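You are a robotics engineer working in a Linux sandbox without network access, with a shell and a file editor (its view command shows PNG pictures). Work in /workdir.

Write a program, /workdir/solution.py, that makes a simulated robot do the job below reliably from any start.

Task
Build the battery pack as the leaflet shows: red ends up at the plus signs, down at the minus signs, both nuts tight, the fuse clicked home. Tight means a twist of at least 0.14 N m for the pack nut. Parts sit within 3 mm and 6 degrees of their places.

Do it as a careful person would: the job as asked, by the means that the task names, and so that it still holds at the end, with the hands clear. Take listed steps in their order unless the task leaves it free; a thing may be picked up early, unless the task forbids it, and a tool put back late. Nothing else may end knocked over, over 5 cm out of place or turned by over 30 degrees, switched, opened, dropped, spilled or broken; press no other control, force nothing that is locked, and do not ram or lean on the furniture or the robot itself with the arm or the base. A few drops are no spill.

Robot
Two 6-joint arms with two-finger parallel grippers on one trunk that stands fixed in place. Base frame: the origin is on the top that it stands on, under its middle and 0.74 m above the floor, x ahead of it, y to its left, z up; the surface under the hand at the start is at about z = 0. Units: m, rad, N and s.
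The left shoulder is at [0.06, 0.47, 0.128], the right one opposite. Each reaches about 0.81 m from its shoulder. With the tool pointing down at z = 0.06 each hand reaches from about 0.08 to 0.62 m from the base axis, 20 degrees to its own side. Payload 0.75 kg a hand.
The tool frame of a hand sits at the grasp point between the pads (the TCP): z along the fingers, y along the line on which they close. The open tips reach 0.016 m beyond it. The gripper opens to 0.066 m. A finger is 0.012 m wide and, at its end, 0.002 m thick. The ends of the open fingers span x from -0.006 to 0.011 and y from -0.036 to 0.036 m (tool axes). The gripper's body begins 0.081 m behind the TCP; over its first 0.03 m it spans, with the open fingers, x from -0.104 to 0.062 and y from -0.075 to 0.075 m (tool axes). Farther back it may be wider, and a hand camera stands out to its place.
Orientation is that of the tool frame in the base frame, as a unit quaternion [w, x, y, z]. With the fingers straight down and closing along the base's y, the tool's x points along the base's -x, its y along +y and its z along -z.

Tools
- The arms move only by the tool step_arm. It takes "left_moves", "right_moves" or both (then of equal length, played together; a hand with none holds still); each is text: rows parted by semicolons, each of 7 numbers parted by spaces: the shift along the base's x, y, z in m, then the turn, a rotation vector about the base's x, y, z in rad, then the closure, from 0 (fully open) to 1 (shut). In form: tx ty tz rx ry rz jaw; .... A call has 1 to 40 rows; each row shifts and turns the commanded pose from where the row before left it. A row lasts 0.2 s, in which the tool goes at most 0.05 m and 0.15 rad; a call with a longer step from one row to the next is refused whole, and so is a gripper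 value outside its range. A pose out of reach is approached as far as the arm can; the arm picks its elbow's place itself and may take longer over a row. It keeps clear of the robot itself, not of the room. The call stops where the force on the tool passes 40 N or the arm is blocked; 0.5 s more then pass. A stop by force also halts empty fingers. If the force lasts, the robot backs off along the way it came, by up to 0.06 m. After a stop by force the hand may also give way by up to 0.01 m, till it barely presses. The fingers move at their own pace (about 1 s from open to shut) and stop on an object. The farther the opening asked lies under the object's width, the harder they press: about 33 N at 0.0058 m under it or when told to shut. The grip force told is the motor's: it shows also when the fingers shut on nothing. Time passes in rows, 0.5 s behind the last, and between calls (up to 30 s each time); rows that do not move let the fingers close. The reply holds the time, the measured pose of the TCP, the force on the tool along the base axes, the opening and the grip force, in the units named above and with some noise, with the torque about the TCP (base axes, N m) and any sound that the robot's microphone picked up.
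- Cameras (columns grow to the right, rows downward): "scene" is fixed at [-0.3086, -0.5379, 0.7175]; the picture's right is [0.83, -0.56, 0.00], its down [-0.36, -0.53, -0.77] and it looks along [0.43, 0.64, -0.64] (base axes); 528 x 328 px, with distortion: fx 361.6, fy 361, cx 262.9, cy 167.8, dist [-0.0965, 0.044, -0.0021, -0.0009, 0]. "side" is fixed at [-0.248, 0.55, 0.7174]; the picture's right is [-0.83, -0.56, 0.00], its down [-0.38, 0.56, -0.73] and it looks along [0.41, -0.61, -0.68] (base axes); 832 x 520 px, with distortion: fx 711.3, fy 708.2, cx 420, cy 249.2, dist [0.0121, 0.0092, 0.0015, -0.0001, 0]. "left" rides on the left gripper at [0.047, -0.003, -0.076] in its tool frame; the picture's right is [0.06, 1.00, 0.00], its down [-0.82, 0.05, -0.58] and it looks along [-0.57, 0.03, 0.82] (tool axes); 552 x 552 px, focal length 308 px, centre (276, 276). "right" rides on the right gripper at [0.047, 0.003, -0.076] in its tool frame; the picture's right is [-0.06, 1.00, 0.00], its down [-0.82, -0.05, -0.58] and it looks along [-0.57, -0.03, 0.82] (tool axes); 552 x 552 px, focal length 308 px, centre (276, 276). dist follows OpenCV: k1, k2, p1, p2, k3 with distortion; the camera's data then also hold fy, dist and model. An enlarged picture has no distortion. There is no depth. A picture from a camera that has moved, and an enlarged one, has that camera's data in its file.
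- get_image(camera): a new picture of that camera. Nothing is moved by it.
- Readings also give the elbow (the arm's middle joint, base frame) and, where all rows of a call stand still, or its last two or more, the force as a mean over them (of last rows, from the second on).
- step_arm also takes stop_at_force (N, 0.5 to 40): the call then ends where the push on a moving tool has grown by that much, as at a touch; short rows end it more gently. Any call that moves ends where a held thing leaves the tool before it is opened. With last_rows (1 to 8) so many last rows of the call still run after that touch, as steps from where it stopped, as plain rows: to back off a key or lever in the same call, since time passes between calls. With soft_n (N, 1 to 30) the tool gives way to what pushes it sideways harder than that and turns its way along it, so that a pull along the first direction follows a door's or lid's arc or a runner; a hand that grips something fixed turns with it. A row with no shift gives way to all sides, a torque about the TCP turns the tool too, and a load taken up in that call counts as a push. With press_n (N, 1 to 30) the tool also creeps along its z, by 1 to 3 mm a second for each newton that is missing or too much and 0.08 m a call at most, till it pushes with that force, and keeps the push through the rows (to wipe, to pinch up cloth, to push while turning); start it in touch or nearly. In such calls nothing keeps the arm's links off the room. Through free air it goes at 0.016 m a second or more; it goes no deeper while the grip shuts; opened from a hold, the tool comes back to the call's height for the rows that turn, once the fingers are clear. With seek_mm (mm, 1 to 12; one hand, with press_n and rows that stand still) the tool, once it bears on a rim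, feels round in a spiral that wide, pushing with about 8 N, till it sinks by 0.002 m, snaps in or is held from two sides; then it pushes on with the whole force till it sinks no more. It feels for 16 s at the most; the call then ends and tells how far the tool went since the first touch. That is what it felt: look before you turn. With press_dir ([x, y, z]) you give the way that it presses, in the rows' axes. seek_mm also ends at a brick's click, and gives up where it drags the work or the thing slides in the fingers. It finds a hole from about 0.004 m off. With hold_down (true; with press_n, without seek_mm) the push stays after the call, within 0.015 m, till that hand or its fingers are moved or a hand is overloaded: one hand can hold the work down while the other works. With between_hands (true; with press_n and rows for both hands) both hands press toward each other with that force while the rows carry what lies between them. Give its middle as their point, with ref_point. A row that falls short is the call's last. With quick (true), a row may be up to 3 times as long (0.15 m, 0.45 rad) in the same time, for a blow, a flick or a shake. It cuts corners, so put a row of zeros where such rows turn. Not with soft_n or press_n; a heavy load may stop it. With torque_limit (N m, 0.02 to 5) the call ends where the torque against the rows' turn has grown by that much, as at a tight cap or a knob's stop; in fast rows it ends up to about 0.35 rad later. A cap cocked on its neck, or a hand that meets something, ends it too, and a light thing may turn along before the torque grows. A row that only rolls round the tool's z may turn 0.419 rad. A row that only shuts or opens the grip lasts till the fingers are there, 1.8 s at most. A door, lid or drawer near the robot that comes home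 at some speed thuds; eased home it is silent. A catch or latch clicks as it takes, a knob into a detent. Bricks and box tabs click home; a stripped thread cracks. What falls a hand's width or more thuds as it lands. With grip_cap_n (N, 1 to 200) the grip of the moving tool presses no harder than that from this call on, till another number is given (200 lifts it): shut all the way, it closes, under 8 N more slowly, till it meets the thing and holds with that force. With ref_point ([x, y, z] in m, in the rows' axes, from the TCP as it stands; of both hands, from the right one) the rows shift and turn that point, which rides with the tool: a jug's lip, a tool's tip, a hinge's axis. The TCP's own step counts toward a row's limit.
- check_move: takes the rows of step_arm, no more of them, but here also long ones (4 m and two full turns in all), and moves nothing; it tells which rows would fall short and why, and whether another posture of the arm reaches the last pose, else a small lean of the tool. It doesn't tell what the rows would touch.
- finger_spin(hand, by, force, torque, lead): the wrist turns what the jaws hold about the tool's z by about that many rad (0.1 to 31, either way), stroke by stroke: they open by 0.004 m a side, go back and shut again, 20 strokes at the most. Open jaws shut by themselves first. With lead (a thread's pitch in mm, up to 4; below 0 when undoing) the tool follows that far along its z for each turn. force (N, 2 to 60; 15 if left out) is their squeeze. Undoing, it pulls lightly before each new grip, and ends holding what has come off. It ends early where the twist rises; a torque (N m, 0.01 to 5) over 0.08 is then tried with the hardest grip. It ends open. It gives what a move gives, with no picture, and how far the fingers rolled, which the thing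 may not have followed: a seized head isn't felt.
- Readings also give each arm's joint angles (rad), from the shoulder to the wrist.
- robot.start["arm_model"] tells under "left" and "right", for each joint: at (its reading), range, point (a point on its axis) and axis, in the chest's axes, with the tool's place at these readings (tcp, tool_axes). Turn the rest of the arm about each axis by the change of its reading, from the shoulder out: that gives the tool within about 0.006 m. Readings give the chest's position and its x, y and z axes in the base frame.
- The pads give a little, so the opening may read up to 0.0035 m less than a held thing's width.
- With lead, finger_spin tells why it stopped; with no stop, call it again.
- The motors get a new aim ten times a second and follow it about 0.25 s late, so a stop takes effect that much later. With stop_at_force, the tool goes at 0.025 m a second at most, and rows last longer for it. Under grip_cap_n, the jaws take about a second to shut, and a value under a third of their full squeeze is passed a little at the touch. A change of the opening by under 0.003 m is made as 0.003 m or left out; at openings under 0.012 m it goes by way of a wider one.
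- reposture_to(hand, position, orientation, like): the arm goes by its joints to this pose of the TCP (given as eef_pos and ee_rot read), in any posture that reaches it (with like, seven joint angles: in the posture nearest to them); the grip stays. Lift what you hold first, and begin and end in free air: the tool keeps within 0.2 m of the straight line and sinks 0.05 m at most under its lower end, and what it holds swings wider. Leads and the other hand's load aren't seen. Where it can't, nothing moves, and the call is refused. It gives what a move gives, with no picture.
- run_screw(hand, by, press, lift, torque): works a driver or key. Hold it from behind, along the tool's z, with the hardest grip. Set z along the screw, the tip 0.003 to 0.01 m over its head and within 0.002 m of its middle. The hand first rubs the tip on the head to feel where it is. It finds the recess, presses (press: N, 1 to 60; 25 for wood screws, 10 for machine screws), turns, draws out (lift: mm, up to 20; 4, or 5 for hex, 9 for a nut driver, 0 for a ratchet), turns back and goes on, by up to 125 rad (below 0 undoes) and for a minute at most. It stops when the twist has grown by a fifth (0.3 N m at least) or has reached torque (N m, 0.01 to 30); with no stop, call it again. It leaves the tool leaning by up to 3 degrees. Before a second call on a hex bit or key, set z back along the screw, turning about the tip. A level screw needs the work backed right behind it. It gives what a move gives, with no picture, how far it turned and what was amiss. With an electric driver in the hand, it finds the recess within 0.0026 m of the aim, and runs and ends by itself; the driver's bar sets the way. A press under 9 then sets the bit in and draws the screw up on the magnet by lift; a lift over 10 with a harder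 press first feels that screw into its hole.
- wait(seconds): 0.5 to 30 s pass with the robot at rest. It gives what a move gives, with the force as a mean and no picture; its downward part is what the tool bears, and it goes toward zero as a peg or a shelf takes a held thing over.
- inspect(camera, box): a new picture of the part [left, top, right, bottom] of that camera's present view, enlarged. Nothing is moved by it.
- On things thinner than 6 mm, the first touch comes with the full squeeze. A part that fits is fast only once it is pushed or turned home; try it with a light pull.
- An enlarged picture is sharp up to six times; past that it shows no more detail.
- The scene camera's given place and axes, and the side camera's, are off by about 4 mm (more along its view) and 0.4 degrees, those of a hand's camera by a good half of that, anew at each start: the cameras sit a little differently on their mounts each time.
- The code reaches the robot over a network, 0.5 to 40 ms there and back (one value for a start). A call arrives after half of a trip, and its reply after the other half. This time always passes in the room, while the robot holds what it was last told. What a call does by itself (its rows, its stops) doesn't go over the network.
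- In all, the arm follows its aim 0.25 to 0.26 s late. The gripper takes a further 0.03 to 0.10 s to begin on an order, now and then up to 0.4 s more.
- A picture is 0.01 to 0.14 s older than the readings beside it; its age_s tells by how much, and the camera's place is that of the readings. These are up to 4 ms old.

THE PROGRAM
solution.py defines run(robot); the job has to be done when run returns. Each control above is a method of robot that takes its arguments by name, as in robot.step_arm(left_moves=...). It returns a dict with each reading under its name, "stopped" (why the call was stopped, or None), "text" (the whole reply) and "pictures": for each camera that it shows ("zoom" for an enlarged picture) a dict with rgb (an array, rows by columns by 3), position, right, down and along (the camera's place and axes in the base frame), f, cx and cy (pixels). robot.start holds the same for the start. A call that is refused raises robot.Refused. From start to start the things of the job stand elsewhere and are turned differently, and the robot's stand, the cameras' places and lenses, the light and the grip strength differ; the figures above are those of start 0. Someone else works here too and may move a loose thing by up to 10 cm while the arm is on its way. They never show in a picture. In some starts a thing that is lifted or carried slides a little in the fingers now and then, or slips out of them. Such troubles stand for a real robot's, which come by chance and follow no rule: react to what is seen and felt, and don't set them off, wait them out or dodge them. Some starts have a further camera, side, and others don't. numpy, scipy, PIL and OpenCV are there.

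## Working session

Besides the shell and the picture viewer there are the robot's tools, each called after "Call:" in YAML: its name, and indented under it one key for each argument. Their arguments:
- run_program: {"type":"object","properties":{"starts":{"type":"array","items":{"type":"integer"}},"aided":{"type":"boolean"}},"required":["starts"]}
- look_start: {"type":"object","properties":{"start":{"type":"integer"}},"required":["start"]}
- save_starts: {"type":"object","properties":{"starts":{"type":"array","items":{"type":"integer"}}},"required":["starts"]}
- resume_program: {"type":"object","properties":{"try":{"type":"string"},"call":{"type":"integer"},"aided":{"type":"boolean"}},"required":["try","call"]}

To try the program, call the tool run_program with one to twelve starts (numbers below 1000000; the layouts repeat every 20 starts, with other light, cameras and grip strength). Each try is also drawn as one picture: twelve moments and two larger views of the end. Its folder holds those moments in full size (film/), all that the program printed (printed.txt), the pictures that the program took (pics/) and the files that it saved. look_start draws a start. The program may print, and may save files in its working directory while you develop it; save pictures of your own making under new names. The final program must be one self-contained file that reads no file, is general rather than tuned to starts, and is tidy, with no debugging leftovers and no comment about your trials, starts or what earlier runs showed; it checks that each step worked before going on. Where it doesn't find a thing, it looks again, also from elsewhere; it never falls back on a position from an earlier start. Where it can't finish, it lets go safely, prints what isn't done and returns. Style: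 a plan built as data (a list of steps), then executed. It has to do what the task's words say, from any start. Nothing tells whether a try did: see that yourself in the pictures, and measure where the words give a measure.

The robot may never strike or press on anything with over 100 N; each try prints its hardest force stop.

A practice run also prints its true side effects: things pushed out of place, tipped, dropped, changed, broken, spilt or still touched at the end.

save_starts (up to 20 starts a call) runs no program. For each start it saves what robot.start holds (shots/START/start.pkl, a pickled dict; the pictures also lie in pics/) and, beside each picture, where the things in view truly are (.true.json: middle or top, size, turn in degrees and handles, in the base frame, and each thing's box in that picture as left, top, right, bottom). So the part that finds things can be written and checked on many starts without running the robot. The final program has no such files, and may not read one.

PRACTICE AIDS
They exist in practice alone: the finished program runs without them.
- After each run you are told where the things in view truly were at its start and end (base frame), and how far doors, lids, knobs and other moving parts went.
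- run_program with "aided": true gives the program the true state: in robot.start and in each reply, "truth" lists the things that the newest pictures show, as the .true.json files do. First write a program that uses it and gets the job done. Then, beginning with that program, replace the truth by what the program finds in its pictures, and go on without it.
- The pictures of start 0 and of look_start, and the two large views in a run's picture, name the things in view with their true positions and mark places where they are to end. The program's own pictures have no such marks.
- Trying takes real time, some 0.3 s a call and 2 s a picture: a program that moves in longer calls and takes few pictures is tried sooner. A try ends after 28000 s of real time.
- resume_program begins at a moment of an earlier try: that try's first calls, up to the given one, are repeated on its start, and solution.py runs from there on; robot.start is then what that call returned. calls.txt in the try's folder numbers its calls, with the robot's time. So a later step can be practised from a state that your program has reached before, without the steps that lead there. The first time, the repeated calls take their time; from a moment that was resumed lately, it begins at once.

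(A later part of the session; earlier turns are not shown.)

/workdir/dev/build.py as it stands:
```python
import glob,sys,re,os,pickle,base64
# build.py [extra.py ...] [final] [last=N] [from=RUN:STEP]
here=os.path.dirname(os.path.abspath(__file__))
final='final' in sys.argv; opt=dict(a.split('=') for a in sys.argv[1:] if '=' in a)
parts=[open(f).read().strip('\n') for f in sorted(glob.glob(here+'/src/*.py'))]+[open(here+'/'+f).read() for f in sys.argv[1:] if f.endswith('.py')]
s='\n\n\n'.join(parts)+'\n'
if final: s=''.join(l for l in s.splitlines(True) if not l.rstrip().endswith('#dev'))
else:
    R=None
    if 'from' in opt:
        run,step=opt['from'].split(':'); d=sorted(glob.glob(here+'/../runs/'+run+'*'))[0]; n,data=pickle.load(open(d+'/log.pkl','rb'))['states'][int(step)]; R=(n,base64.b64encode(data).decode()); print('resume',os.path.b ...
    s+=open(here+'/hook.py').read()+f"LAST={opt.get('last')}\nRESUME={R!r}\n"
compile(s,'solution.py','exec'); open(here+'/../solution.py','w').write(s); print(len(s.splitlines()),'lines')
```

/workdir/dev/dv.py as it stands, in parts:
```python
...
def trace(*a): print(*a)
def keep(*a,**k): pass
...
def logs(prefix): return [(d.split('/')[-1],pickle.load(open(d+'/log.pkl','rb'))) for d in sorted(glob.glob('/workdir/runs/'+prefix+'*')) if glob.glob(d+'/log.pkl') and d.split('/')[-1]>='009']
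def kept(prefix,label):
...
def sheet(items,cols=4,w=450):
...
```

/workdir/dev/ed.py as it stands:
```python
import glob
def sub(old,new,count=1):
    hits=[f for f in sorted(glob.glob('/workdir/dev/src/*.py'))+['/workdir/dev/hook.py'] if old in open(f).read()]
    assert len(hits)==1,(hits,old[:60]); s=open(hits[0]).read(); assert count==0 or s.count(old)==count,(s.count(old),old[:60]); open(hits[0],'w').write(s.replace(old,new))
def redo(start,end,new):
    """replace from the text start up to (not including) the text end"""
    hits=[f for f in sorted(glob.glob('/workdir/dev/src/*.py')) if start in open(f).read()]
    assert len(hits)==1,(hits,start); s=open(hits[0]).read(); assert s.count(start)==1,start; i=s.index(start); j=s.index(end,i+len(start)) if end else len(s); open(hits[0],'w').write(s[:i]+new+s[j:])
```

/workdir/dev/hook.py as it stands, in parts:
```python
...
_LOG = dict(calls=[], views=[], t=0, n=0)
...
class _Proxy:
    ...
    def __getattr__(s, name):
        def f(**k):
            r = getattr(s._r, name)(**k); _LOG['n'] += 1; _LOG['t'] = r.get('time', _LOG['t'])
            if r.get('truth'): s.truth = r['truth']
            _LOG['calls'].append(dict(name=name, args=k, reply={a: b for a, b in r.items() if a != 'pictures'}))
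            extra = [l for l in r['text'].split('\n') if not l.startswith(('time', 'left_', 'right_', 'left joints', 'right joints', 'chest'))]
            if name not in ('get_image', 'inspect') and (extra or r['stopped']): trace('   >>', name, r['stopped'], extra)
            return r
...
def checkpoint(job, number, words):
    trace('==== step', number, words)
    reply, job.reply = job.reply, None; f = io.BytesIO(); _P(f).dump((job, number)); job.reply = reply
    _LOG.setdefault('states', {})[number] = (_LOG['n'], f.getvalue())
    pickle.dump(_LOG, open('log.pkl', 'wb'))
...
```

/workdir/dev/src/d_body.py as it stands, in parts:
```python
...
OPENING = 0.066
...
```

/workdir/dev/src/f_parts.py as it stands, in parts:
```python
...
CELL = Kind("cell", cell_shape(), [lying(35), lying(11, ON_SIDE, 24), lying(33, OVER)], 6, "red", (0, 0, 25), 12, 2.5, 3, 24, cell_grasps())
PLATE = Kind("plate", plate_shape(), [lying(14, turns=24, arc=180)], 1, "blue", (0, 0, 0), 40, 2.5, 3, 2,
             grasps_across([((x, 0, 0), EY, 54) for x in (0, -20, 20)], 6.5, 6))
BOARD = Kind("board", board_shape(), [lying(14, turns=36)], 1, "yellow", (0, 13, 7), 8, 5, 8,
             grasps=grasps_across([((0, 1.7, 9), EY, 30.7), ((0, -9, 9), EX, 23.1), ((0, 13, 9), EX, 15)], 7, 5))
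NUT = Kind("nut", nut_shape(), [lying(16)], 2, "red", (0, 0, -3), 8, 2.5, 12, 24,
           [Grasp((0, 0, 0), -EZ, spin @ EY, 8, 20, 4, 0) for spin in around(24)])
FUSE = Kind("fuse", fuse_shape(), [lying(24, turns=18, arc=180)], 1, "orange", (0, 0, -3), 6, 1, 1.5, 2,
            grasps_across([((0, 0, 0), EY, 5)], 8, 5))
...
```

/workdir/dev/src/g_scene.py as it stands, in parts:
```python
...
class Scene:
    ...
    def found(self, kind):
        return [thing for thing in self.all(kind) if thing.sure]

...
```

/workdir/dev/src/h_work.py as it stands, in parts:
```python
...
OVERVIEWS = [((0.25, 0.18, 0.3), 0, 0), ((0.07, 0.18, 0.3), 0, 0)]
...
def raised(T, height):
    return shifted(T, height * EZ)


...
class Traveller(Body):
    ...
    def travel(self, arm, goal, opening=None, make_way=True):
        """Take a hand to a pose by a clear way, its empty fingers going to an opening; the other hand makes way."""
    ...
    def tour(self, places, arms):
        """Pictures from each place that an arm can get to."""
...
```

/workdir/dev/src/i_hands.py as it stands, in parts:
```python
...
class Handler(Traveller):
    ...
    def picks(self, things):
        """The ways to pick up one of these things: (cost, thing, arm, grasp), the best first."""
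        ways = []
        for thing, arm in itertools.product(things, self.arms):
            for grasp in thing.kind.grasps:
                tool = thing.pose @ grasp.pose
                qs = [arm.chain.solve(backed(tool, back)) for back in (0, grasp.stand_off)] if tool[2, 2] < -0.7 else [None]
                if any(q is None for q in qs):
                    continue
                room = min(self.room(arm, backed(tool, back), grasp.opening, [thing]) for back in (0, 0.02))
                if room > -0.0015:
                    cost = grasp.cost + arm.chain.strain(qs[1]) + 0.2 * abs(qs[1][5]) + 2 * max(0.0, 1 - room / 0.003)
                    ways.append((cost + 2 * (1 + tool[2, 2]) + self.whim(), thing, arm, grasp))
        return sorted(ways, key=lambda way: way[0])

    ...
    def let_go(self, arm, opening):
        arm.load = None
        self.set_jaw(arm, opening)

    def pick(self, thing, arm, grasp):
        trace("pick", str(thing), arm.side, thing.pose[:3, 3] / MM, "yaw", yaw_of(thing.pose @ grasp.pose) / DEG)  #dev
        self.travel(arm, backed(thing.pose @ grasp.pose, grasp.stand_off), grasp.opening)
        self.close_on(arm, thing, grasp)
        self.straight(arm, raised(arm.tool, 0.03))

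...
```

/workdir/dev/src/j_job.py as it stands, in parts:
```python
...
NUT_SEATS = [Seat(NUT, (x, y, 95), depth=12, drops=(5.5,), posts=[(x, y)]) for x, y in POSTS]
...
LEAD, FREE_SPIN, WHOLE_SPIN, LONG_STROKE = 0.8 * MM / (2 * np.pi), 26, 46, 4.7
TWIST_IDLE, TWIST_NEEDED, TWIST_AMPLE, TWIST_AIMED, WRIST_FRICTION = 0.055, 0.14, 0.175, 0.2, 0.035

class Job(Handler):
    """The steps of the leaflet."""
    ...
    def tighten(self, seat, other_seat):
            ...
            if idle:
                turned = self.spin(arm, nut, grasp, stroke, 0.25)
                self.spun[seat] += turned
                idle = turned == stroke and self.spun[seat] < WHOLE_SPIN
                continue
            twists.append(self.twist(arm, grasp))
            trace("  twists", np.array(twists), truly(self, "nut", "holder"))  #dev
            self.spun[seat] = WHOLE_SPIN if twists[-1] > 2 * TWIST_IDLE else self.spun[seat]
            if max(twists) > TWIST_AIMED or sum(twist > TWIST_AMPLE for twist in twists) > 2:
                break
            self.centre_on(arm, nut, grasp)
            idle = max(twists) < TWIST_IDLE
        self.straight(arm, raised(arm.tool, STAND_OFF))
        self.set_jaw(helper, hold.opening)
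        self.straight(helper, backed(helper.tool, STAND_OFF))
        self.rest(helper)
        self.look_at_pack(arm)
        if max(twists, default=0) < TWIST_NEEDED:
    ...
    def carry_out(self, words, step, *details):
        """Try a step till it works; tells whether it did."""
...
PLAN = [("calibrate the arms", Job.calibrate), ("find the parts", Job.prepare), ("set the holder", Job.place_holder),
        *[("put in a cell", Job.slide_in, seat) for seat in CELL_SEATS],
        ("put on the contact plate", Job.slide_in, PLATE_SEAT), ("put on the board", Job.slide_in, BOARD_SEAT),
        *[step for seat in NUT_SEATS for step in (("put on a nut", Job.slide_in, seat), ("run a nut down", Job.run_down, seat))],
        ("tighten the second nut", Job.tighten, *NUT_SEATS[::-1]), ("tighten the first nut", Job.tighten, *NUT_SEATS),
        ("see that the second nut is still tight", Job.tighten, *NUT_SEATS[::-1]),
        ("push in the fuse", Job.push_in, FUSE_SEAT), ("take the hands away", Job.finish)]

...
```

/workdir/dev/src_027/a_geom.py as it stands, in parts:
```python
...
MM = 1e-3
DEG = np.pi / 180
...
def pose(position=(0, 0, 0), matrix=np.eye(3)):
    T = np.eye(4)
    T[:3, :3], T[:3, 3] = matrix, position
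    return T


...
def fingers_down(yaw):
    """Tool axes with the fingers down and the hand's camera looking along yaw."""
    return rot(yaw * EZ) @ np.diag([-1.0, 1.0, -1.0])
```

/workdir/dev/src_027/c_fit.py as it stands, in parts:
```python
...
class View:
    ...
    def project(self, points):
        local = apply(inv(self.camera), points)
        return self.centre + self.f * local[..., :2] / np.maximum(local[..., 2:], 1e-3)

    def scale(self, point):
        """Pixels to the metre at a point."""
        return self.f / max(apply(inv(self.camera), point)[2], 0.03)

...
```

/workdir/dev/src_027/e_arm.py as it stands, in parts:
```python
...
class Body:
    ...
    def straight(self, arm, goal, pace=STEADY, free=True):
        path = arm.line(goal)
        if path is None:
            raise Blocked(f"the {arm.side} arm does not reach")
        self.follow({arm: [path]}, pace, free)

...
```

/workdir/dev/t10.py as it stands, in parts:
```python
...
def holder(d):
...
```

```bash
cd /workdir/dev; python - <<'E'
from dv import *
name,L=logs('028_start4')[0]
for t in L['calls'][3]['reply'].get('truth') or L['calls'][1]['reply']['truth']:
    if any(k in t['name'] for k in('nut','fuse','board')): print(t)
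E
ls *.py | tr '\n' ' '; cat v.py
```

```text
{'name': 'protection board', 'centre': [0.218, -0.09, 0.018], 'size': [0.124, 0.042, 0.013], 'yaw': -28.0, 'tilt': 7, 'foot_top_z': [0.005, 0.03]}
{'name': 'blade fuse', 'centre': [0.159, -0.195, 0.014], 'size': [0.019, 0.005, 0.02], 'yaw': -94.0, 'tilt': 0, 'foot_top_z': [0.004, 0.024]}
{'name': 'pack nut', 'centre': [0.124, -0.041, 0.007], 'size': [0.02, 0.02, 0.013], 'yaw': 53.0, 'tilt': 0, 'foot_top_z': [0.0, 0.013]}
{'name': 'pack nut', 'centre': [0.146, -0.141, 0.011], 'size': [0.02, 0.02, 0.013], 'yaw': -117.0, 'tilt': 0, 'foot_top_z': [0.004, 0.017]}
build.py calls.py dv.py e1.py e2.py e3.py e4.py e5.py e6.py e7.py ed.py hook.py kin.py lib0.py lib1.py mont.py p1.py p2.py p3.py p4.py p5.py p6.py p7.py rel.py show.py st.py t1.py t10.py t11.py t12.py t13.py t14.py t15.py t16.py t17.py t18.py t19.py t2.py t20.py t21.py t22.py t23.py t24.py t25.py t26.py t27.py t28.py t3.py t30.py t31.py t32.py t33.py t34.py t35.py t36.py t37.py t38.py t4.py t40.py t41.py t42.py t43.py t44.py t45.py t46.py t47.py t48.py t49.py t5.py t50.py t51.py t52.py t53.py t54.py t55.py t56.py t57.py t58.py t59.py t6.py t60.py t61.py t7.py t8.py t9.py tile.py tr.py tri.py v.py x_a.py x_b.py x_nut.py x_step.py # usage: v.py run [label-regex|n-range] [cols] [w]   -> t.png
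import sys,re,pickle,glob,cv2,numpy as np
run=sorted(glob.glob('/workdir/runs/'+sys.argv[1]+'*'))[0]; L=pickle.load(open(run+'/log.pkl','rb'))['views']
sel=sys.argv[2] if len(sys.argv)>2 else '.'; cols=int(sys.argv[3]) if len(sys.argv)>3 else 4; w=int(sys.argv[4]) if len(sys.argv)>4 else 440
m=re.fullmatch(r'(\d+)-(\d+)',sel)
L=[v for v in L if (int(m[1])<=v['n']<=int(m[2]) if m else str(v['n']) in sel.split(',') if re.fullmatch(r'[\d,]+',sel) else re.search(sel,v['label']))][:cols*5]
out=[]
for v in L:
    im=cv2.imdecode(np.frombuffer(v['rgb'],np.uint8),1); k=w/max(im.shape[:2]); im=cv2.resize(im,None,fx=k,fy=k,interpolation=cv2.INTER_AREA if k<1 else cv2.INTER_CUBIC)
    for T,(P,px,n,f) in v['items']:
        for p,ff in zip(px,f): cv2.circle(im,tuple(((p+.5)*k*16-8).astype(int)),14,(0,255,255) if abs(ff)<1 else (255,0,255),-1,cv2.LINE_AA,4)
    o=np.zeros((w,w,3),np.uint8); o[:im.shape[0],:im.shape[1]]=im[:w,:w]
    for c,t in(((0,0,0),3),((0,255,255),1)): cv2.putText(o,f"{v['n']} {v['label']}",(3,14),0,.5,c,t)
    out.append(o)
while len(out)%cols: out.append(np.zeros((w,w,3),np.uint8))
cv2.imwrite('/workdir/dev/t.png',np.vstack([np.hstack(out[i:i+cols]) for i in range(0,len(out),cols)]))
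```

```bash
cd /workdir/dev; cat > e8.py <<'E'
from ed import *
sub('''        ("see that the second nut is still tight", Job.tighten, *NUT_SEATS[::-1]),
''', '')
sub("""            if max(twists) > TWIST_AIMED or sum(twist > TWIST_AMPLE for twist in twists) > 2:
""", """            if any(sum(twist > least for twist in twists) >= count for count, least in TWISTS_ENOUGH):
""")
sub("TWIST_IDLE, TWIST_NEEDED, TWIST_AMPLE, TWIST_AIMED, WRIST_FRICTION = 0.055, 0.14, 0.175, 0.2, 0.035",
    """TWIST_IDLE, TWIST_NEEDED, TWIST_AIMED, WRIST_FRICTION = 0.055, 0.14, 0.2, 0.035
# Twisting ends after so many strokes over such a twist; in the end the fingers slip on the nut.
TWISTS_ENOUGH = ((1, TWIST_AIMED), (3, 0.175), (7, TWIST_NEEDED), (16, TWIST_IDLE))""")
sub("                if room > -0.0015:\n", "                if room > -0.002 - 0.0006 * self.mishaps:\n")
sub("r = getattr(s._r, name)(**k); _LOG['n'] += 1;", "t0 = time.time(); r = getattr(s._r, name)(**k); _LOG.setdefault('real', []).append(time.time() - t0); _LOG['n'] += 1;")
E
python e8.py; cat > x_drop.py <<'E'
def run(robot):
    job = Job(robot); rng = np.random.default_rng(int(robot.start['left_eef_pos'][0] * 1e6))
    job.carry_out(*PLAN[0]); job.carry_out(*PLAN[1]); checkpoint(job, 2, 'drops')
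    dropped = []
    for kind in (FUSE, NUT, NUT, BOARD, CELL, PLATE):
        try:
            things = [t for t in job.scene.found(kind) if t not in dropped]
            _, thing, arm, grasp = job.picks(things)[0]
            job.pick(thing, arm, grasp)
            if rng.random() < 0.6:
                T = raised(arm.tool, rng.uniform(0, 0.07)); T[:2, 3] += rng.uniform(0, 0.6) * (job.holder.pose - T)[:2, 3]
                with contextlib.suppress(Blocked): job.travel(arm, T)
            trace('drop', str(thing), thing.pose[:3, 3] / MM)
            job.let_go(arm, min(OPENING, grasp.width + 0.015)); dropped.append(thing); thing.sure = False; thing.pose = None
            job.straight(arm, raised(arm.tool, 0.05))
        except (Trouble, IndexError) as e:
            trace('TROUBLE', e)
            for arm in job.arms: arm.load = None
    checkpoint(job, 3, 'looks'); seen = {}
    for arm, view in job.tour(OVERVIEWS, job.arms):
        keep('over', view, [])
        for t in robot.truth: seen[t['name'], tuple(np.round(t['centre'], 2))] = t
    for t in seen.values():
        if any(k in t['name'] for k in ('nut', 'fuse')) or (t['tilt'] > 12 and any(k in t['name'] for k in ('board', 'plate', 'pack cell'))):
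            trace('lies', t['name'], t['centre'], t['yaw'], t['tilt'])
            c = np.array(t['centre']); arm = job.left if c[1] > 0 else job.right; done = 0
            for yaw in rng.permutation(np.arange(0, 360, 45)):
                try: job.travel(arm, pose(c + (0, 0, 0.075), fingers_down(yaw * DEG)), OPENING)
                except Trouble: continue
                keep('near ' + t['name'], job.view(arm, c + np.vstack([np.eye(3), -np.eye(3)]) * t['size'][0] * 0.55), [], thing=t)
                done += 1
                if done == 2: break
    checkpoint(job, 4, 'end')
E
python build.py x_drop.py
```

```text
2230 lines
```

Call:
run_program:
  starts: [0,1,2,5,6,7,8,9,10,12,15,16]
  aided: true

```text
start 0: the program ran to its end; ended at 248 s after 110 calls; force stops 0; side effects: none; picture: runs/029_start0/film.png
truly, at the start (base frame, m): cell holder middle [0.125, 0.017, 0.047], turned -132.0 degrees; pack cell middle [0.144, 0.196, 0.037], turned 167.0 degrees; pack cell middle [0.074, 0.217, 0.037], turned -170.0 degrees; pack cell middle [0.121, 0.298, 0.037], turned -2.0 degrees; pack cell middle [0.146, 0.23, 0.037], turned 6.0 degrees; pack cell middle [0.22, 0.119, 0.033], turned 121.0 degrees; pack cell middle [0.121, 0.111, 0.033], turned -79.0 degrees; contact plate middle [0.201, -0.2, 0.009], turned -92.0 degrees; protection board middle [0.127, -0.27, 0.016], turned 112.0 degrees; blade fuse middle [0.067, -0.246, 0.014], turned -92.0 degrees; pack nut middle [0.097, -0.161, 0.011], turned -79.0 degrees; pack nut middle [0.028, -0.187, 0.009], turned 70.0 degrees; battery pack leaflet middle [0.381, 0.031, 0.133], turned -91.0 degrees; lid tray middle [0.141, -0.198, 0.008], turned -92.0 degrees; cell tray middle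 [0.14, 0.225, 0.009], turned -90.0 degrees
truly, at the end (base frame, m): cell holder middle [0.125, 0.017, 0.047], turned -132.0 degrees; pack cell middle [0.139, 0.185, 0.013], turned 180.0 degrees; pack cell middle [0.074, 0.217, 0.037], turned -170.0 degrees; pack cell middle [0.121, 0.298, 0.037], turned -2.0 degrees; pack cell middle [0.146, 0.23, 0.037], turned 6.0 degrees; pack cell middle [0.22, 0.119, 0.033], turned 121.0 degrees; pack cell middle [0.121, 0.111, 0.033], turned -79.0 degrees; contact plate middle [0.198, -0.193, 0.009], turned -92.0 degrees; protection board middle [0.128, -0.126, 0.016], turned 112.0 degrees; blade fuse middle [0.101, -0.14, 0.006], turned -91.0 degrees; pack nut middle [0.07, -0.119, 0.014], turned 151.0 degrees; pack nut middle [-0.262, -0.011, 0.01], turned -36.0 degrees; cell tray middle [0.14, 0.225, 0.009], turned -90.0 degrees; lid tray middle [0.142, -0.199, 0.008], turned -92.0 degrees; battery pack leaflet middle [0.381, 0.031, 0.133], turned -91.0 degrees

start 1: the program ran to its end; ended at 233 s after 109 calls; force stops 0; side effects: none; picture: runs/029_start1/film.png
truly, at the start (base frame, m): cell holder middle [0.23, 0.066, 0.047], turned 171.0 degrees; pack cell middle [0.205, 0.304, 0.037], turned -89.0 degrees; pack cell middle [0.242, 0.212, 0.037], turned -71.0 degrees; pack cell middle [0.282, 0.16, 0.033], turned 51.0 degrees; pack cell middle [0.173, 0.266, 0.037], turned 75.0 degrees; pack cell middle [0.275, 0.255, 0.037], turned -89.0 degrees; pack cell middle [0.309, 0.204, 0.037], turned 178.0 degrees; contact plate middle [0.3, -0.14, 0.009], turned -90.0 degrees; protection board middle [0.285, -0.206, 0.018], turned 17.0 degrees; blade fuse middle [0.168, -0.19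, 0.014], turned -90.0 degrees; pack nut middle [0.188, -0.073, 0.011], turned -52.0 degrees; pack nut middle [0.168, -0.135, 0.011], turned -90.0 degrees; lid tray middle [0.24, -0.14, 0.008], turned -90.0 degrees; battery pack leaflet middle [0.482, 0.161, 0.133], turned -95.0 degrees; cell tray middle [0.24, 0.254, 0.009], turned -89.0 degrees
truly, at the end (base frame, m): cell holder middle [0.23, 0.066, 0.047], turned 171.0 degrees; pack cell middle [0.205, 0.304, 0.037], turned -89.0 degrees; pack cell middle [0.242, 0.212, 0.037], turned -71.0 degrees; pack cell middle [0.282, 0.16, 0.033], turned 51.0 degrees; pack cell middle [0.176, 0.253, 0.037], turned 75.0 degrees; pack cell middle [0.275, 0.255, 0.037], turned -89.0 degrees; pack cell middle [0.309, 0.204, 0.037], turned 178.0 degrees; contact plate middle [0.288, -0.105, 0.009], turned -91.0 degrees; protection board middle [0.286, -0.218, 0.014], turned 0.0 degrees; blade fuse middle [0.089, -0.197, 0.002], turned 167.0 degrees; pack nut middle [0.215, 0.029, 0.01], turned -9.0 degrees; pack nut middle [0.175, -0.101, 0.011], turned -84.0 degrees; lid tray middle [0.24, -0.14, 0.008], turned -90.0 degrees; cell tray middle [0.24, 0.254, 0.009], turned -89.0 degrees; battery pack leaflet middle [0.482, 0.161, 0.133], turned -95.0 degrees

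start 2: the program ran to its end; ended at 240 s after 112 calls; force stops 0; side effects: none; picture: runs/029_start2/film.png
truly, at the start (base frame, m): cell holder middle [0.198, -0.002, 0.047], turned 127.0 degrees; pack cell middle [0.103, 0.239, 0.037], turned 16.0 degrees; pack cell middle [0.176, 0.278, 0.037], turned 32.0 degrees; pack cell middle [0.133, 0.278, 0.037], turned -139.0 degrees; pack cell middle [0.201, 0.11, 0.033], turned -128.0 degrees; pack cell middle [0.102, 0.179, 0.037], turned -79.0 degrees; pack cell middle [0.224, 0.145, 0.037], turned 25.0 degrees; contact plate middle [0.25, -0.19, 0.009], turned -90.0 degrees; protection board middle [0.205, -0.284, 0.013], turned 110.0 degrees; blade fuse middle [0.118, -0.24, 0.014], turned -90.0 degrees; pack nut middle [0.16, -0.14, 0.011], turned 171.0 degrees; pack nut middle [0.118, -0.185, 0.011], turned -90.0 degrees; battery pack leaflet middle [0.427, 0.024, 0.133], turned -93.0 degrees; lid tray middle [0.19, -0.19, 0.008], turned -90.0 degrees; cell tray middle [0.17, 0.205, 0.009], turned -90.0 degrees
truly, at the end (base frame, m): cell holder middle [0.198, -0.002, 0.047], turned 127.0 degrees; pack cell middle [0.103, 0.239, 0.037], turned 16.0 degrees; pack cell middle [0.147, 0.136, 0.015], turned 90.0 degrees; pack cell middle [0.133, 0.278, 0.037], turned -139.0 degrees; pack cell middle [0.201, 0.11, 0.033], turned -128.0 degrees; pack cell middle [0.102, 0.179, 0.037], turned -79.0 degrees; pack cell middle [0.224, 0.145, 0.037], turned 25.0 degrees; contact plate middle [0.247, -0.175, 0.009], turned -90.0 degrees; protection board middle [0.205, -0.285, 0.013], turned 111.0 degrees; blade fuse middle [0.155, -0.089, 0.002], turned -91.0 degrees; pack nut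 middle [0.169, -0.138, 0.014], turned 167.0 degrees; pack nut middle [0.121, -0.172, 0.014], turned -21.0 degrees; lid tray middle [0.19, -0.19, 0.008], turned -90.0 degrees; cell tray middle [0.17, 0.205, 0.009], turned -90.0 degrees; battery pack leaflet middle [0.427, 0.024, 0.133], turned -93.0 degrees

start 5: the program ran to its end; ended at 234 s after 110 calls; force stops 0; side effects: none; picture: runs/029_start5/film.png
truly, at the start (base frame, m): cell holder middle [0.285, 0.049, 0.047], turned 178.0 degrees; pack cell middle [0.348, 0.159, 0.033], turned 136.0 degrees; pack cell middle [0.29, 0.197, 0.037], turned 92.0 degrees; pack cell middle [0.232, 0.161, 0.033], turned -170.0 degrees; pack cell middle [0.293, 0.298, 0.037], turned -172.0 degrees; pack cell middle [0.278, 0.239, 0.037], turned 55.0 degrees; pack cell middle [0.325, 0.205, 0.037], turned -90.0 degrees; contact plate middle [0.35, -0.14, 0.009], turned -90.0 degrees; protection board middle [0.307, -0.205, 0.017], turned -115.0 degrees; blade fuse middle [0.218, -0.19, 0.014], turned -90.0 degrees; pack nut middle [0.225, -0.063, 0.011], turned -131.0 degrees; pack nut middle [0.202, -0.164, 0.011], turned 173.0 degrees; cell tray middle [0.29, 0.255, 0.009], turned -90.0 degrees; lid tray middle [0.29, -0.14, 0.008], turned -90.0 degrees; battery pack leaflet middle [0.529, 0.126, 0.133], turned -90.0 degrees
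truly, at the end (base frame, m): cell holder middle [0.285, 0.049, 0.047], turned 178.0 degrees; pack cell middle [0.351, 0.161, 0.033], turned 134.0 degrees; pack cell middle [0.29, 0.197, 0.037], turned 92.0 degrees; pack cell middle [0.315, 0.14, 0.009], turned 124.0 degrees; pack cell middle [0.293, 0.298, 0.037], turned -172.0 degrees; pack cell middle [0.278, 0.239, 0.037], turned 55.0 degrees; pack cell middle [0.325, 0.205, 0.037], turned -90.0 degrees; contact plate middle [0.35, -0.139, 0.009], turned -90.0 degrees; protection board middle [0.287, -0.05, 0.014], turned -117.0 degrees; blade fuse middle [0.219, -0.197, 0.021], turned 113.0 degrees; pack nut middle [0.198, -0.133, 0.014], turned -16.0 degrees; pack nut middle [0.205, -0.155, 0.011], turned 163.0 degrees; lid tray middle [0.29, -0.14, 0.008], turned -90.0 degrees; cell tray middle [0.29, 0.255, 0.009], turned -90.0 degrees; battery pack leaflet middle [0.529, 0.126, 0.133], turned -90.0 degrees; capture rig middle [0.5, 0.094, -0.223], turned -91.0 degrees

start 6: the program ran to its end; ended at 224 s after 99 calls; force stops 0; side effects: none; picture: runs/029_start6/film.png
truly, at the start (base frame, m): cell holder middle [0.231, 0.053, 0.047], turned -35.0 degrees; pack cell middle [0.205, 0.305, 0.037], turned -90.0 degrees; pack cell middle [0.205, 0.255, 0.037], turned -90.0 degrees; pack cell middle [0.3, 0.255, 0.037], turned 166.0 degrees; pack cell middle [0.304, 0.322, 0.037], turned -29.0 degrees; pack cell middle [0.241, 0.207, 0.037], turned -25.0 degrees; pack cell middle [0.306, 0.209, 0.037], turned -176.0 degrees; contact plate middle [0.3, -0.14, 0.009], turned -90.0 degrees; protection board middle [0.28, -0.227, 0.014], turned -162.0 degrees; blade fuse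 middle [0.168, -0.19, 0.014], turned -90.0 degrees; pack nut middle [0.188, -0.126, 0.011], turned 78.0 degrees; pack nut middle [0.236, -0.159, 0.011], turned -169.0 degrees; lid tray middle [0.24, -0.14, 0.008], turned -90.0 degrees; battery pack leaflet middle [0.482, 0.123, 0.133], turned -93.0 degrees; cell tray middle [0.24, 0.255, 0.009], turned -90.0 degrees
truly, at the end (base frame, m): cell holder middle [0.231, 0.053, 0.047], turned -35.0 degrees; pack cell middle [0.205, 0.305, 0.037], turned -90.0 degrees; pack cell middle [0.205, 0.255, 0.037], turned -90.0 degrees; pack cell middle [0.272, 0.144, 0.014], turned 176.0 degrees; pack cell middle [0.304, 0.322, 0.037], turned -29.0 degrees; pack cell middle [0.241, 0.207, 0.037], turned -25.0 degrees; pack cell middle [0.306, 0.209, 0.037], turned -176.0 degrees; contact plate middle [0.301, -0.14, 0.009], turned -90.0 degrees; protection board middle [0.271, -0.172, 0.02], turned -162.0 degrees; blade fuse middle [0.19, -0.104, 0.006], turned -106.0 degrees; pack nut middle [0.213, -0.026, 0.007], turned 73.0 degrees; pack nut middle [0.187, -0.156, 0.011], turned -166.0 degrees; lid tray middle [0.241, -0.14, 0.008], turned -90.0 degrees; cell tray middle [0.24, 0.255, 0.009], turned -90.0 degrees; battery pack leaflet middle [0.482, 0.123, 0.133], turned -93.0 degrees

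start 7: the program ran to its end; ended at 237 s after 110 calls; force stops 0; side effects: none; picture: runs/029_start7/film.png
truly, at the start (base frame, m): cell holder middle [0.275, 0.062, 0.047], turned 171.0 degrees; pack cell middle [0.2, 0.2, 0.033], turned 32.0 degrees; pack cell middle [0.234, 0.161, 0.033], turned -16.0 degrees; pack cell middle [0.345, 0.321, 0.037], turned 73.0 degrees; pack cell middle [0.291, 0.205, 0.037], turned -123.0 degrees; pack cell middle [0.292, 0.241, 0.037], turned -173.0 degrees; pack cell middle [0.2, 0.335, 0.033], turned 75.0 degrees; contact plate middle [0.35, -0.14, 0.009], turned -90.0 degrees; protection board middle [0.341, -0.229, 0.014], turned -103.0 degrees; blade fuse middle [0.218, -0.19, 0.014], turned -90.0 degrees; pack nut middle [0.246, -0.068, 0.011], turned 34.0 degrees; pack nut middle [0.176, -0.125, 0.009], turned -89.0 degrees; lid tray middle [0.29, -0.14, 0.008], turned -90.0 degrees; battery pack leaflet middle [0.535, 0.09, 0.133], turned -86.0 degrees; cell tray middle [0.29, 0.255, 0.009], turned -90.0 degrees
truly, at the end (base frame, m): cell holder middle [0.275, 0.062, 0.047], turned 171.0 degrees; pack cell middle [0.2, 0.2, 0.033], turned 32.0 degrees; pack cell middle [0.246, 0.131, 0.033], turned -17.0 degrees; pack cell middle [0.345, 0.321, 0.037], turned 73.0 degrees; pack cell middle [0.291, 0.205, 0.037], turned -123.0 degrees; pack cell middle [0.292, 0.241, 0.037], turned -173.0 degrees; pack cell middle [0.2, 0.335, 0.033], turned 75.0 degrees; contact plate middle [0.352, -0.139, 0.009], turned -89.0 degrees; protection board middle [0.33, -0.118, 0.018], turned -115.0 degrees; blade fuse middle [0.22, -0.099, 0.006], turned 106.0 degrees; pack nut middle [0.29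, -0.024, 0.01], turned -123.0 degrees; pack nut middle [0.296, -0.043, 0.01], turned 6.0 degrees; lid tray middle [0.291, -0.14, 0.008], turned -90.0 degrees; battery pack leaflet middle [0.535, 0.09, 0.133], turned -86.0 degrees; cell tray middle [0.29, 0.255, 0.009], turned -90.0 degrees; capture rig middle [0.497, 0.057, -0.223], turned -90.0 degrees

start 8: the program ran to its end; ended at 238 s after 110 calls; force stops 0; side effects: none; picture: runs/029_start8/film.png
truly, at the start (base frame, m): cell holder middle [0.155, -0.018, 0.047], turned -6.0 degrees; pack cell middle [0.187, 0.138, 0.037], turned 140.0 degrees; pack cell middle [0.115, 0.197, 0.037], turned -171.0 degrees; pack cell middle [0.176, 0.197, 0.037], turned 49.0 degrees; pack cell middle [0.212, 0.251, 0.037], turned -85.0 degrees; pack cell middle [0.238, 0.164, 0.037], turned -123.0 degrees; pack cell middle [0.125, 0.265, 0.037], turned -42.0 degrees; contact plate middle [0.25, -0.191, 0.009], turned -75.0 degrees; protection board middle [0.245, -0.18, 0.018], turned 17.0 degrees; blade fuse middle [0.135, -0.272, 0.014], turned -75.0 degrees; pack nut middle [0.109, -0.171, 0.011], turned -75.0 degrees; pack nut middle [0.121, -0.219, 0.011], turned -75.0 degrees; battery pack leaflet middle [0.443, -0.023, 0.133], turned -93.0 degrees; cell tray middle [0.181, 0.198, 0.009], turned -85.0 degrees; lid tray middle [0.192, -0.206, 0.008], turned -75.0 degrees
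truly, at the end (base frame, m): cell holder middle [0.155, -0.018, 0.047], turned -6.0 degrees; pack cell middle [0.187, 0.138, 0.037], turned 140.0 degrees; pack cell middle [0.115, 0.197, 0.037], turned -171.0 degrees; pack cell middle [0.176, 0.197, 0.037], turned 49.0 degrees; pack cell middle [0.211, 0.251, 0.037], turned -85.0 degrees; pack cell middle [0.238, 0.164, 0.037], turned -118.0 degrees; pack cell middle [0.125, 0.265, 0.037], turned -42.0 degrees; contact plate middle [0.25, -0.191, 0.009], turned -75.0 degrees; protection board middle [0.259, -0.174, 0.018], turned 15.0 degrees; blade fuse middle [0.161, -0.129, 0.01], turned -66.0 degrees; pack nut middle [0.128, -0.086, 0.007], turned -83.0 degrees; pack nut middle [0.108, -0.1, 0.007], turned 36.0 degrees; lid tray middle [0.192, -0.206, 0.008], turned -75.0 degrees; cell tray middle [0.181, 0.198, 0.009], turned -85.0 degrees; battery pack leaflet middle [0.443, -0.023, 0.133], turned -93.0 degrees

start 9: the program ran to its end; ended at 240 s after 114 calls; force stops 0; side effects: none; picture: runs/029_start9/film.png
truly, at the start (base frame, m): cell holder middle [0.276, 0.05, 0.047], turned 88.0 degrees; pack cell middle [0.349, 0.309, 0.037], turned 162.0 degrees; pack cell middle [0.272, 0.24, 0.037], turned 86.0 degrees; pack cell middle [0.323, 0.159, 0.033], turned -34.0 degrees; pack cell middle [0.296, 0.301, 0.037], turned -21.0 degrees; pack cell middle [0.357, 0.222, 0.037], turned -154.0 degrees; pack cell middle [0.29, 0.201, 0.037], turned 50.0 degrees; contact plate middle [0.35, -0.14, 0.009], turned -90.0 degrees; protection board middle [0.356, -0.081, 0.018], turned 168.0 degrees; blade fuse middle [0.218, -0.19, 0.014], turned -90.0 degrees; pack nut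 middle [0.201, -0.083, 0.011], turned -171.0 degrees; pack nut middle [0.218, -0.135, 0.011], turned -90.0 degrees; lid tray middle [0.29, -0.14, 0.008], turned -90.0 degrees; battery pack leaflet middle [0.537, 0.002, 0.133], turned -89.0 degrees; cell tray middle [0.29, 0.255, 0.009], turned -90.0 degrees
truly, at the end (base frame, m): cell holder middle [0.274, 0.051, 0.047], turned 87.0 degrees; pack cell middle [0.349, 0.308, 0.037], turned 159.0 degrees; pack cell middle [0.272, 0.24, 0.037], turned 86.0 degrees; pack cell middle [0.323, 0.159, 0.033], turned -34.0 degrees; pack cell middle [0.296, 0.301, 0.037], turned -21.0 degrees; pack cell middle [0.357, 0.222, 0.037], turned -154.0 degrees; pack cell middle [0.29, 0.201, 0.037], turned 50.0 degrees; contact plate middle [0.328, -0.086, 0.012], turned -89.0 degrees; protection board middle [0.316, -0.028, 0.009], turned -178.0 degrees; blade fuse middle [0.16, -0.19, 0.002], turned -102.0 degrees; pack nut middle [0.214, -0.064, 0.011], turned -165.0 degrees; pack nut middle [0.173, 0.041, 0.007], turned -81.0 degrees; lid tray middle [0.29, -0.14, 0.008], turned -90.0 degrees; cell tray middle [0.29, 0.255, 0.009], turned -90.0 degrees; battery pack leaflet middle [0.537, 0.002, 0.133], turned -89.0 degrees

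start 10: the program ran to its end; ended at 252 s after 119 calls; force stops 0; side effects: none; picture: runs/029_start10/film.png
truly, at the start (base frame, m): cell holder middle [0.303, 0.008, 0.047], turned 145.0 degrees; pack cell middle [0.253, 0.27, 0.037], turned 54.0 degrees; pack cell middle [0.256, 0.215, 0.037], turned 52.0 degrees; pack cell middle [0.367, 0.282, 0.037], turned 175.0 degrees; pack cell middle [0.325, 0.25, 0.037], turned -23.0 degrees; pack cell middle [0.329, 0.14, 0.037], turned -81.0 degrees; pack cell middle [0.389, 0.208, 0.037], turned 24.0 degrees; contact plate middle [0.404, -0.184, 0.009], turned -84.0 degrees; protection board middle [0.316, -0.155, 0.02], turned -49.0 degrees; blade fuse middle [0.277, -0.248, 0.014], turned -84.0 degrees; pack nut middle [0.224, -0.146, 0.008], turned 0.0 degrees; pack nut middle [0.229, -0.195, 0.007], turned -126.0 degrees; lid tray middle [0.344, -0.191, 0.008], turned -84.0 degrees; battery pack leaflet middle [0.588, -0.016, 0.133], turned -93.0 degrees; cell tray middle [0.324, 0.212, 0.009], turned -86.0 degrees
truly, at the end (base frame, m): cell holder middle [0.305, 0.014, 0.047], turned 151.0 degrees; pack cell middle [0.253, 0.27, 0.037], turned 54.0 degrees; pack cell middle [0.256, 0.215, 0.037], turned 52.0 degrees; pack cell middle [0.39, 0.204, 0.017], turned 122.0 degrees; pack cell middle [0.325, 0.25, 0.037], turned -23.0 degrees; pack cell middle [0.329, 0.14, 0.037], turned -81.0 degrees; pack cell middle [0.446, 0.19, 0.009], turned -126.0 degrees; contact plate middle [0.356, -0.079, 0.019], turned -84.0 degrees; protection board middle [0.31, -0.061, 0.015], turned -42.0 degrees; blade fuse middle [0.273, -0.048, 0.002], turned -43.0 degrees; pack nut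 middle [0.242, -0.141, 0.013], turned -2.0 degrees; pack nut middle [0.272, -0.162, 0.011], turned -75.0 degrees; lid tray middle [0.344, -0.191, 0.008], turned -84.0 degrees; cell tray middle [0.324, 0.212, 0.009], turned -86.0 degrees; battery pack leaflet middle [0.588, -0.016, 0.133], turned -93.0 degrees

start 12: the program ran to its end; ended at 221 s after 111 calls; force stops 0; side effects: none; picture: runs/029_start12/film.png
truly, at the start (base frame, m): cell holder middle [0.251, 0.017, 0.047], turned 121.0 degrees; pack cell middle [0.233, 0.259, 0.037], turned 110.0 degrees; pack cell middle [0.281, 0.254, 0.037], turned -84.0 degrees; pack cell middle [0.292, 0.194, 0.037], turned -179.0 degrees; pack cell middle [0.395, 0.283, 0.033], turned -115.0 degrees; pack cell middle [0.379, 0.223, 0.033], turned 54.0 degrees; pack cell middle [0.316, 0.236, 0.037], turned 91.0 degrees; contact plate middle [0.349, -0.188, 0.009], turned -87.0 degrees; protection board middle [0.281, -0.134, 0.018], turned 142.0 degrees; blade fuse middle [0.22, -0.245, 0.014], turned -87.0 degrees; pack nut middle [0.195, -0.119, 0.011], turned 162.0 degrees; pack nut middle [0.217, -0.19, 0.011], turned -87.0 degrees; lid tray middle [0.289, -0.191, 0.008], turned -87.0 degrees; battery pack leaflet middle [0.546, 0.054, 0.133], turned -91.0 degrees; cell tray middle [0.29, 0.205, 0.009], turned -90.0 degrees
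truly, at the end (base frame, m): cell holder middle [0.252, 0.019, 0.047], turned 122.0 degrees; pack cell middle [0.233, 0.259, 0.037], turned 110.0 degrees; pack cell middle [0.281, 0.254, 0.037], turned -84.0 degrees; pack cell middle [0.292, 0.194, 0.037], turned -179.0 degrees; pack cell middle [0.419, 0.339, 0.009], turned -23.0 degrees; pack cell middle [0.379, 0.223, 0.033], turned 54.0 degrees; pack cell middle [0.316, 0.236, 0.037], turned 91.0 degrees; contact plate middle [0.35, -0.188, 0.009], turned -87.0 degrees; protection board middle [0.258, -0.067, 0.012], turned 152.0 degrees; blade fuse middle [0.156, -0.098, 0.002], turned -85.0 degrees; pack nut middle [0.198, -0.144, 0.011], turned -158.0 degrees; pack nut middle [0.217, -0.19, 0.011], turned -84.0 degrees; lid tray middle [0.289, -0.191, 0.008], turned -87.0 degrees; cell tray middle [0.29, 0.205, 0.009], turned -90.0 degrees; battery pack leaflet middle [0.546, 0.054, 0.133], turned -91.0 degrees

start 15: the program ran to its end; ended at 285 s after 125 calls; force stops 0; side effects: none; picture: runs/029_start15/film.png
truly, at the start (base frame, m): cell holder middle [0.272, 0.021, 0.047], turned 77.0 degrees; pack cell middle [0.259, 0.274, 0.037], turned -38.0 degrees; pack cell middle [0.203, 0.351, 0.033], turned 124.0 degrees; pack cell middle [0.149, 0.265, 0.033], turned -105.0 degrees; pack cell middle [0.303, 0.283, 0.037], turned 104.0 degrees; pack cell middle [0.353, 0.194, 0.009], turned -118.0 degrees; pack cell middle [0.326, 0.35, 0.033], turned -19.0 degrees; contact plate middle [0.299, -0.158, 0.009], turned -92.0 degrees; protection board middle [0.129, -0.1, 0.015], turned 40.0 degrees; blade fuse middle [0.165, -0.203, 0.014], turned -92.0 degrees;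 pack nut middle [0.167, -0.097, 0.012], turned -93.0 degrees; pack nut middle [0.151, -0.142, 0.011], turned -32.0 degrees; battery pack leaflet middle [0.48, -0.005, 0.133], turned -92.0 degrees; lid tray middle [0.239, -0.155, 0.008], turned -92.0 degrees; cell tray middle [0.24, 0.255, 0.009], turned -90.0 degrees
truly, at the end (base frame, m): cell holder middle [0.271, 0.021, 0.047], turned 76.0 degrees; pack cell middle [0.204, 0.091, 0.009], turned -52.0 degrees; pack cell middle [0.203, 0.351, 0.033], turned 124.0 degrees; pack cell middle [0.149, 0.265, 0.033], turned -105.0 degrees; pack cell middle [0.303, 0.283, 0.037], turned 104.0 degrees; pack cell middle [0.353, 0.194, 0.009], turned -118.0 degrees; pack cell middle [0.326, 0.35, 0.033], turned -19.0 degrees; contact plate middle [0.287, -0.062, 0.019], turned -93.0 degrees; protection board middle [0.133, -0.086, 0.013], turned 51.0 degrees; blade fuse middle [0.168, -0.187, 0.01], turned -1.0 degrees; pack nut middle [0.171, -0.096, 0.011], turned -90.0 degrees; pack nut middle [0.151, -0.141, 0.011], turned -32.0 degrees; lid tray middle [0.239, -0.156, 0.008], turned -92.0 degrees; cell tray middle [0.24, 0.255, 0.009], turned -90.0 degrees; battery pack leaflet middle [0.48, -0.005, 0.133], turned -92.0 degrees

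start 16: the program ran to its end; ended at 237 s after 120 calls; force stops 1, the hardest at 48 N; side effects: none; picture: runs/029_start16/film.png
truly, at the start (base frame, m): cell holder middle [0.238, -0.002, 0.047], turned 115.0 degrees; pack cell middle [0.149, 0.137, 0.033], turned 110.0 degrees; pack cell middle [0.264, 0.133, 0.037], turned -138.0 degrees; pack cell middle [0.224, 0.229, 0.037], turned -63.0 degrees; pack cell middle [0.275, 0.255, 0.037], turned -90.0 degrees; pack cell middle [0.261, 0.222, 0.037], turned -18.0 degrees; pack cell middle [0.365, 0.262, 0.009], turned -92.0 degrees; contact plate middle [0.3, -0.205, 0.009], turned -87.0 degrees; protection board middle [0.267, -0.243, 0.019], turned 109.0 degrees; blade fuse middle [0.171, -0.263, 0.014], turned -87.0 degrees; pack nut middle [0.165, -0.158, 0.011], turned -87.0 degrees; pack nut middle [0.201, -0.21, 0.011], turned -81.0 degrees; battery pack leaflet middle [0.495, 0.094, 0.133], turned -91.0 degrees; cell tray middle [0.24, 0.205, 0.009], turned -90.0 degrees; lid tray middle [0.24, -0.209, 0.008], turned -87.0 degrees
truly, at the end (base frame, m): cell holder middle [0.238, -0.002, 0.047], turned 115.0 degrees; pack cell middle [0.145, 0.061, 0.009], turned 133.0 degrees; pack cell middle [0.264, 0.133, 0.037], turned -138.0 degrees; pack cell middle [0.224, 0.229, 0.037], turned -63.0 degrees; pack cell middle [0.275, 0.255, 0.037], turned -90.0 degrees; pack cell middle [0.261, 0.222, 0.037], turned -18.0 degrees; pack cell middle [0.365, 0.262, 0.009], turned -92.0 degrees; contact plate middle [0.301, -0.204, 0.009], turned -87.0 degrees; protection board middle [0.267, -0.24, 0.016], turned 105.0 degrees; blade fuse middle [0.188, -0.155, 0.006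], turned 139.0 degrees; pack nut middle [0.16, -0.189, 0.011], turned 46.0 degrees; pack nut middle [0.202, -0.211, 0.011], turned -74.0 degrees; lid tray middle [0.241, -0.208, 0.008], turned -86.0 degrees; cell tray middle [0.24, 0.205, 0.009], turned -90.0 degrees; battery pack leaflet middle [0.495, 0.094, 0.133], turned -91.0 degrees
```

```bash
cd /workdir/dev; grep -h "lies" ../runs/029*/trace.txt | awk '{n=$0; sub(/.*lies /,"",n); split(n,a,"[][]"); split(a[3],b," "); t[a[1]]=t[a[1]]" "b[2]} END{for(k in t) print k,t[k]}'; grep -h "TROUBLE\|>>" ../runs/029*/trace.txt | cut -c1-150 | sort | uniq -c | sort -rn | head; cat > t62.py <<'E'
from dv import *
V=kept('029','near.*nut'); print(len(V))
items=[]
for v in V:
    t=v.rec['thing']
    if t['tilt']>20 or len(items)<3:
        c=v.project(np.array(t['centre'])).astype(int); r=int(0.02*v.scale(np.array(t['centre'])))
        w=copy.copy(v); w.rgb=v.rgb[max(0,c[1]-r):c[1]+r,max(0,c[0]-r):c[0]+r]; w.name=v.name[9:]; w.n=t['tilt']; items.append((w,[]))
sheet(items[:28],7,240)
L=logs('029_start0')[0][1]; import collections; d=collections.defaultdict(list)
for c,r in zip(L['calls'],L['real']): d[c['name']].append(r)
print({k:(len(x),round(np.mean(x),2)) for k,x in d.items()})
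E
python t62.py
```

```text
contact plate   14
pack cell   90 96 90 90 90 90 90 90 87 90 99
protection board   14 14
pack nut   90 90 90 0 38 180 180 0 0 0 0 0 90 90 90 0 0 0 90 90 0 0 0 0
blade fuse   90 90 90 90 112 90 90 90 90 90 87 90
      1 [119   237]    >> step_arm None ['stops so far: 1, the hardest at 48 N']
      1 [117   234]    >> step_arm None ['stops so far: 1, the hardest at 48 N']
      1 [115   230]    >> step_arm None ['stops so far: 1, the hardest at 48 N']
      1 [113   226]    >> step_arm None ['stops so far: 1, the hardest at 48 N']
      1 [111   222]    >> step_arm None ['stops so far: 1, the hardest at 48 N']
      1 [109   218]    >> step_arm None ['stops so far: 1, the hardest at 48 N']
      1 [107   215]    >> step_arm None ['stops so far: 1, the hardest at 48 N']
      1 [105   213]    >> step_arm None ['stops so far: 1, the hardest at 48 N']
      1 [103   210]    >> step_arm None ['stops so far: 1, the hardest at 48 N']
      1 [101   207]    >> step_arm None ['stops so far: 1, the hardest at 48 N']
46
{'step_arm': (81, np.float64(3.66)), 'get_image': (11, np.float64(0.92)), 'inspect': (18, np.float64(0.97))}
```

View /workdir/dev/t.png

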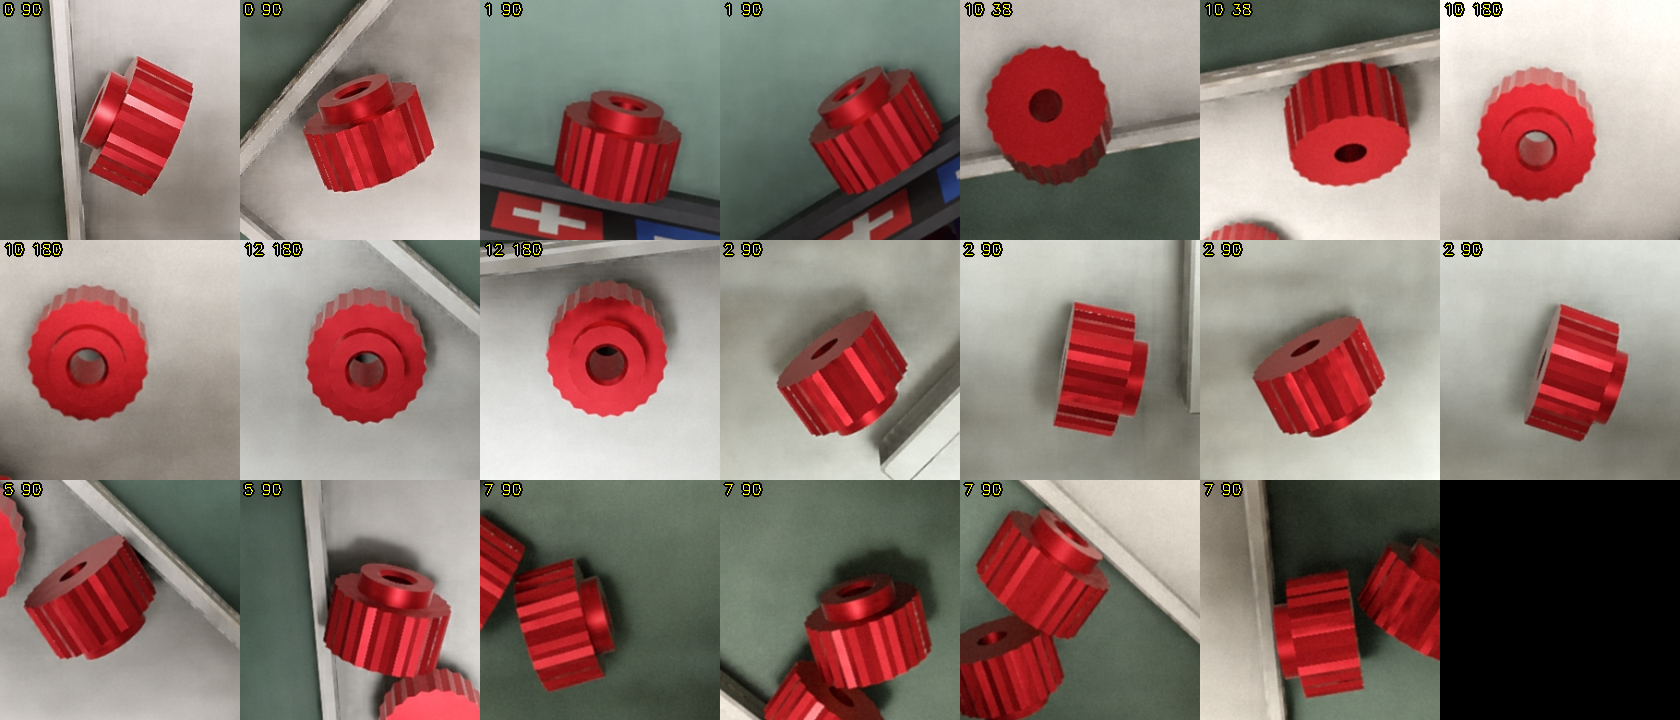

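```bash
cd /workdir/dev; grep -v "steer\| try\|stops so far: 1, the hardest at 48 N'\]$" ../runs/029_start16/trace.txt | grep -B4 -A3 "passed its limit" | cut -c1-200 | head -12; cat > t62.py <<'E'
from dv import *
V=kept('029','near.*fuse'); print(len(V))
items=[]
for v in V:
    t=v.rec['thing']
    c=v.project(np.array(t['centre'])).astype(int); r=int(0.025*v.scale(np.array(t['centre'])))
    w=copy.copy(v); w.rgb=v.rgb[max(0,c[1]-r):c[1]+r,max(0,c[0]-r):c[0]+r]; w.name=v.name[9:]; w.n=t['tilt']; items.append((w,[]))
sheet(items[:28],8,210)
E
python t62.py
```

```text
[ 72   156]   closed on cell left 0.017 [-0.03 -0.29  0.14  0.02 -0.08 -0.15]
[ 74   160] drop cell [182.1   92.32  97.01]
[ 76   163] pick plate right [ 303.91 -205.44   12.3 ] yaw -86.604
[ 78   167]   sight plate 0.904 310 moved [-0.41 -0.46  1.22 -0.05 -1.17  0.11] [ 303.5  -205.91   13.52]
[ 85   177]    >> step_arm stopped in row 1 (right hand): the force on the tool passed its limit at 48 N (the readings are from after the stop); the commanded pose is now the measured one ['stops so f
[ 85   177]   closed on plate right 0.038 [  6.62  -3.5  -10.31  -0.83  -0.09  -0.02]
[ 87   179] TROUBLE the fingers missed the plate
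[ 87   179] ==== step 3 looks
24
```

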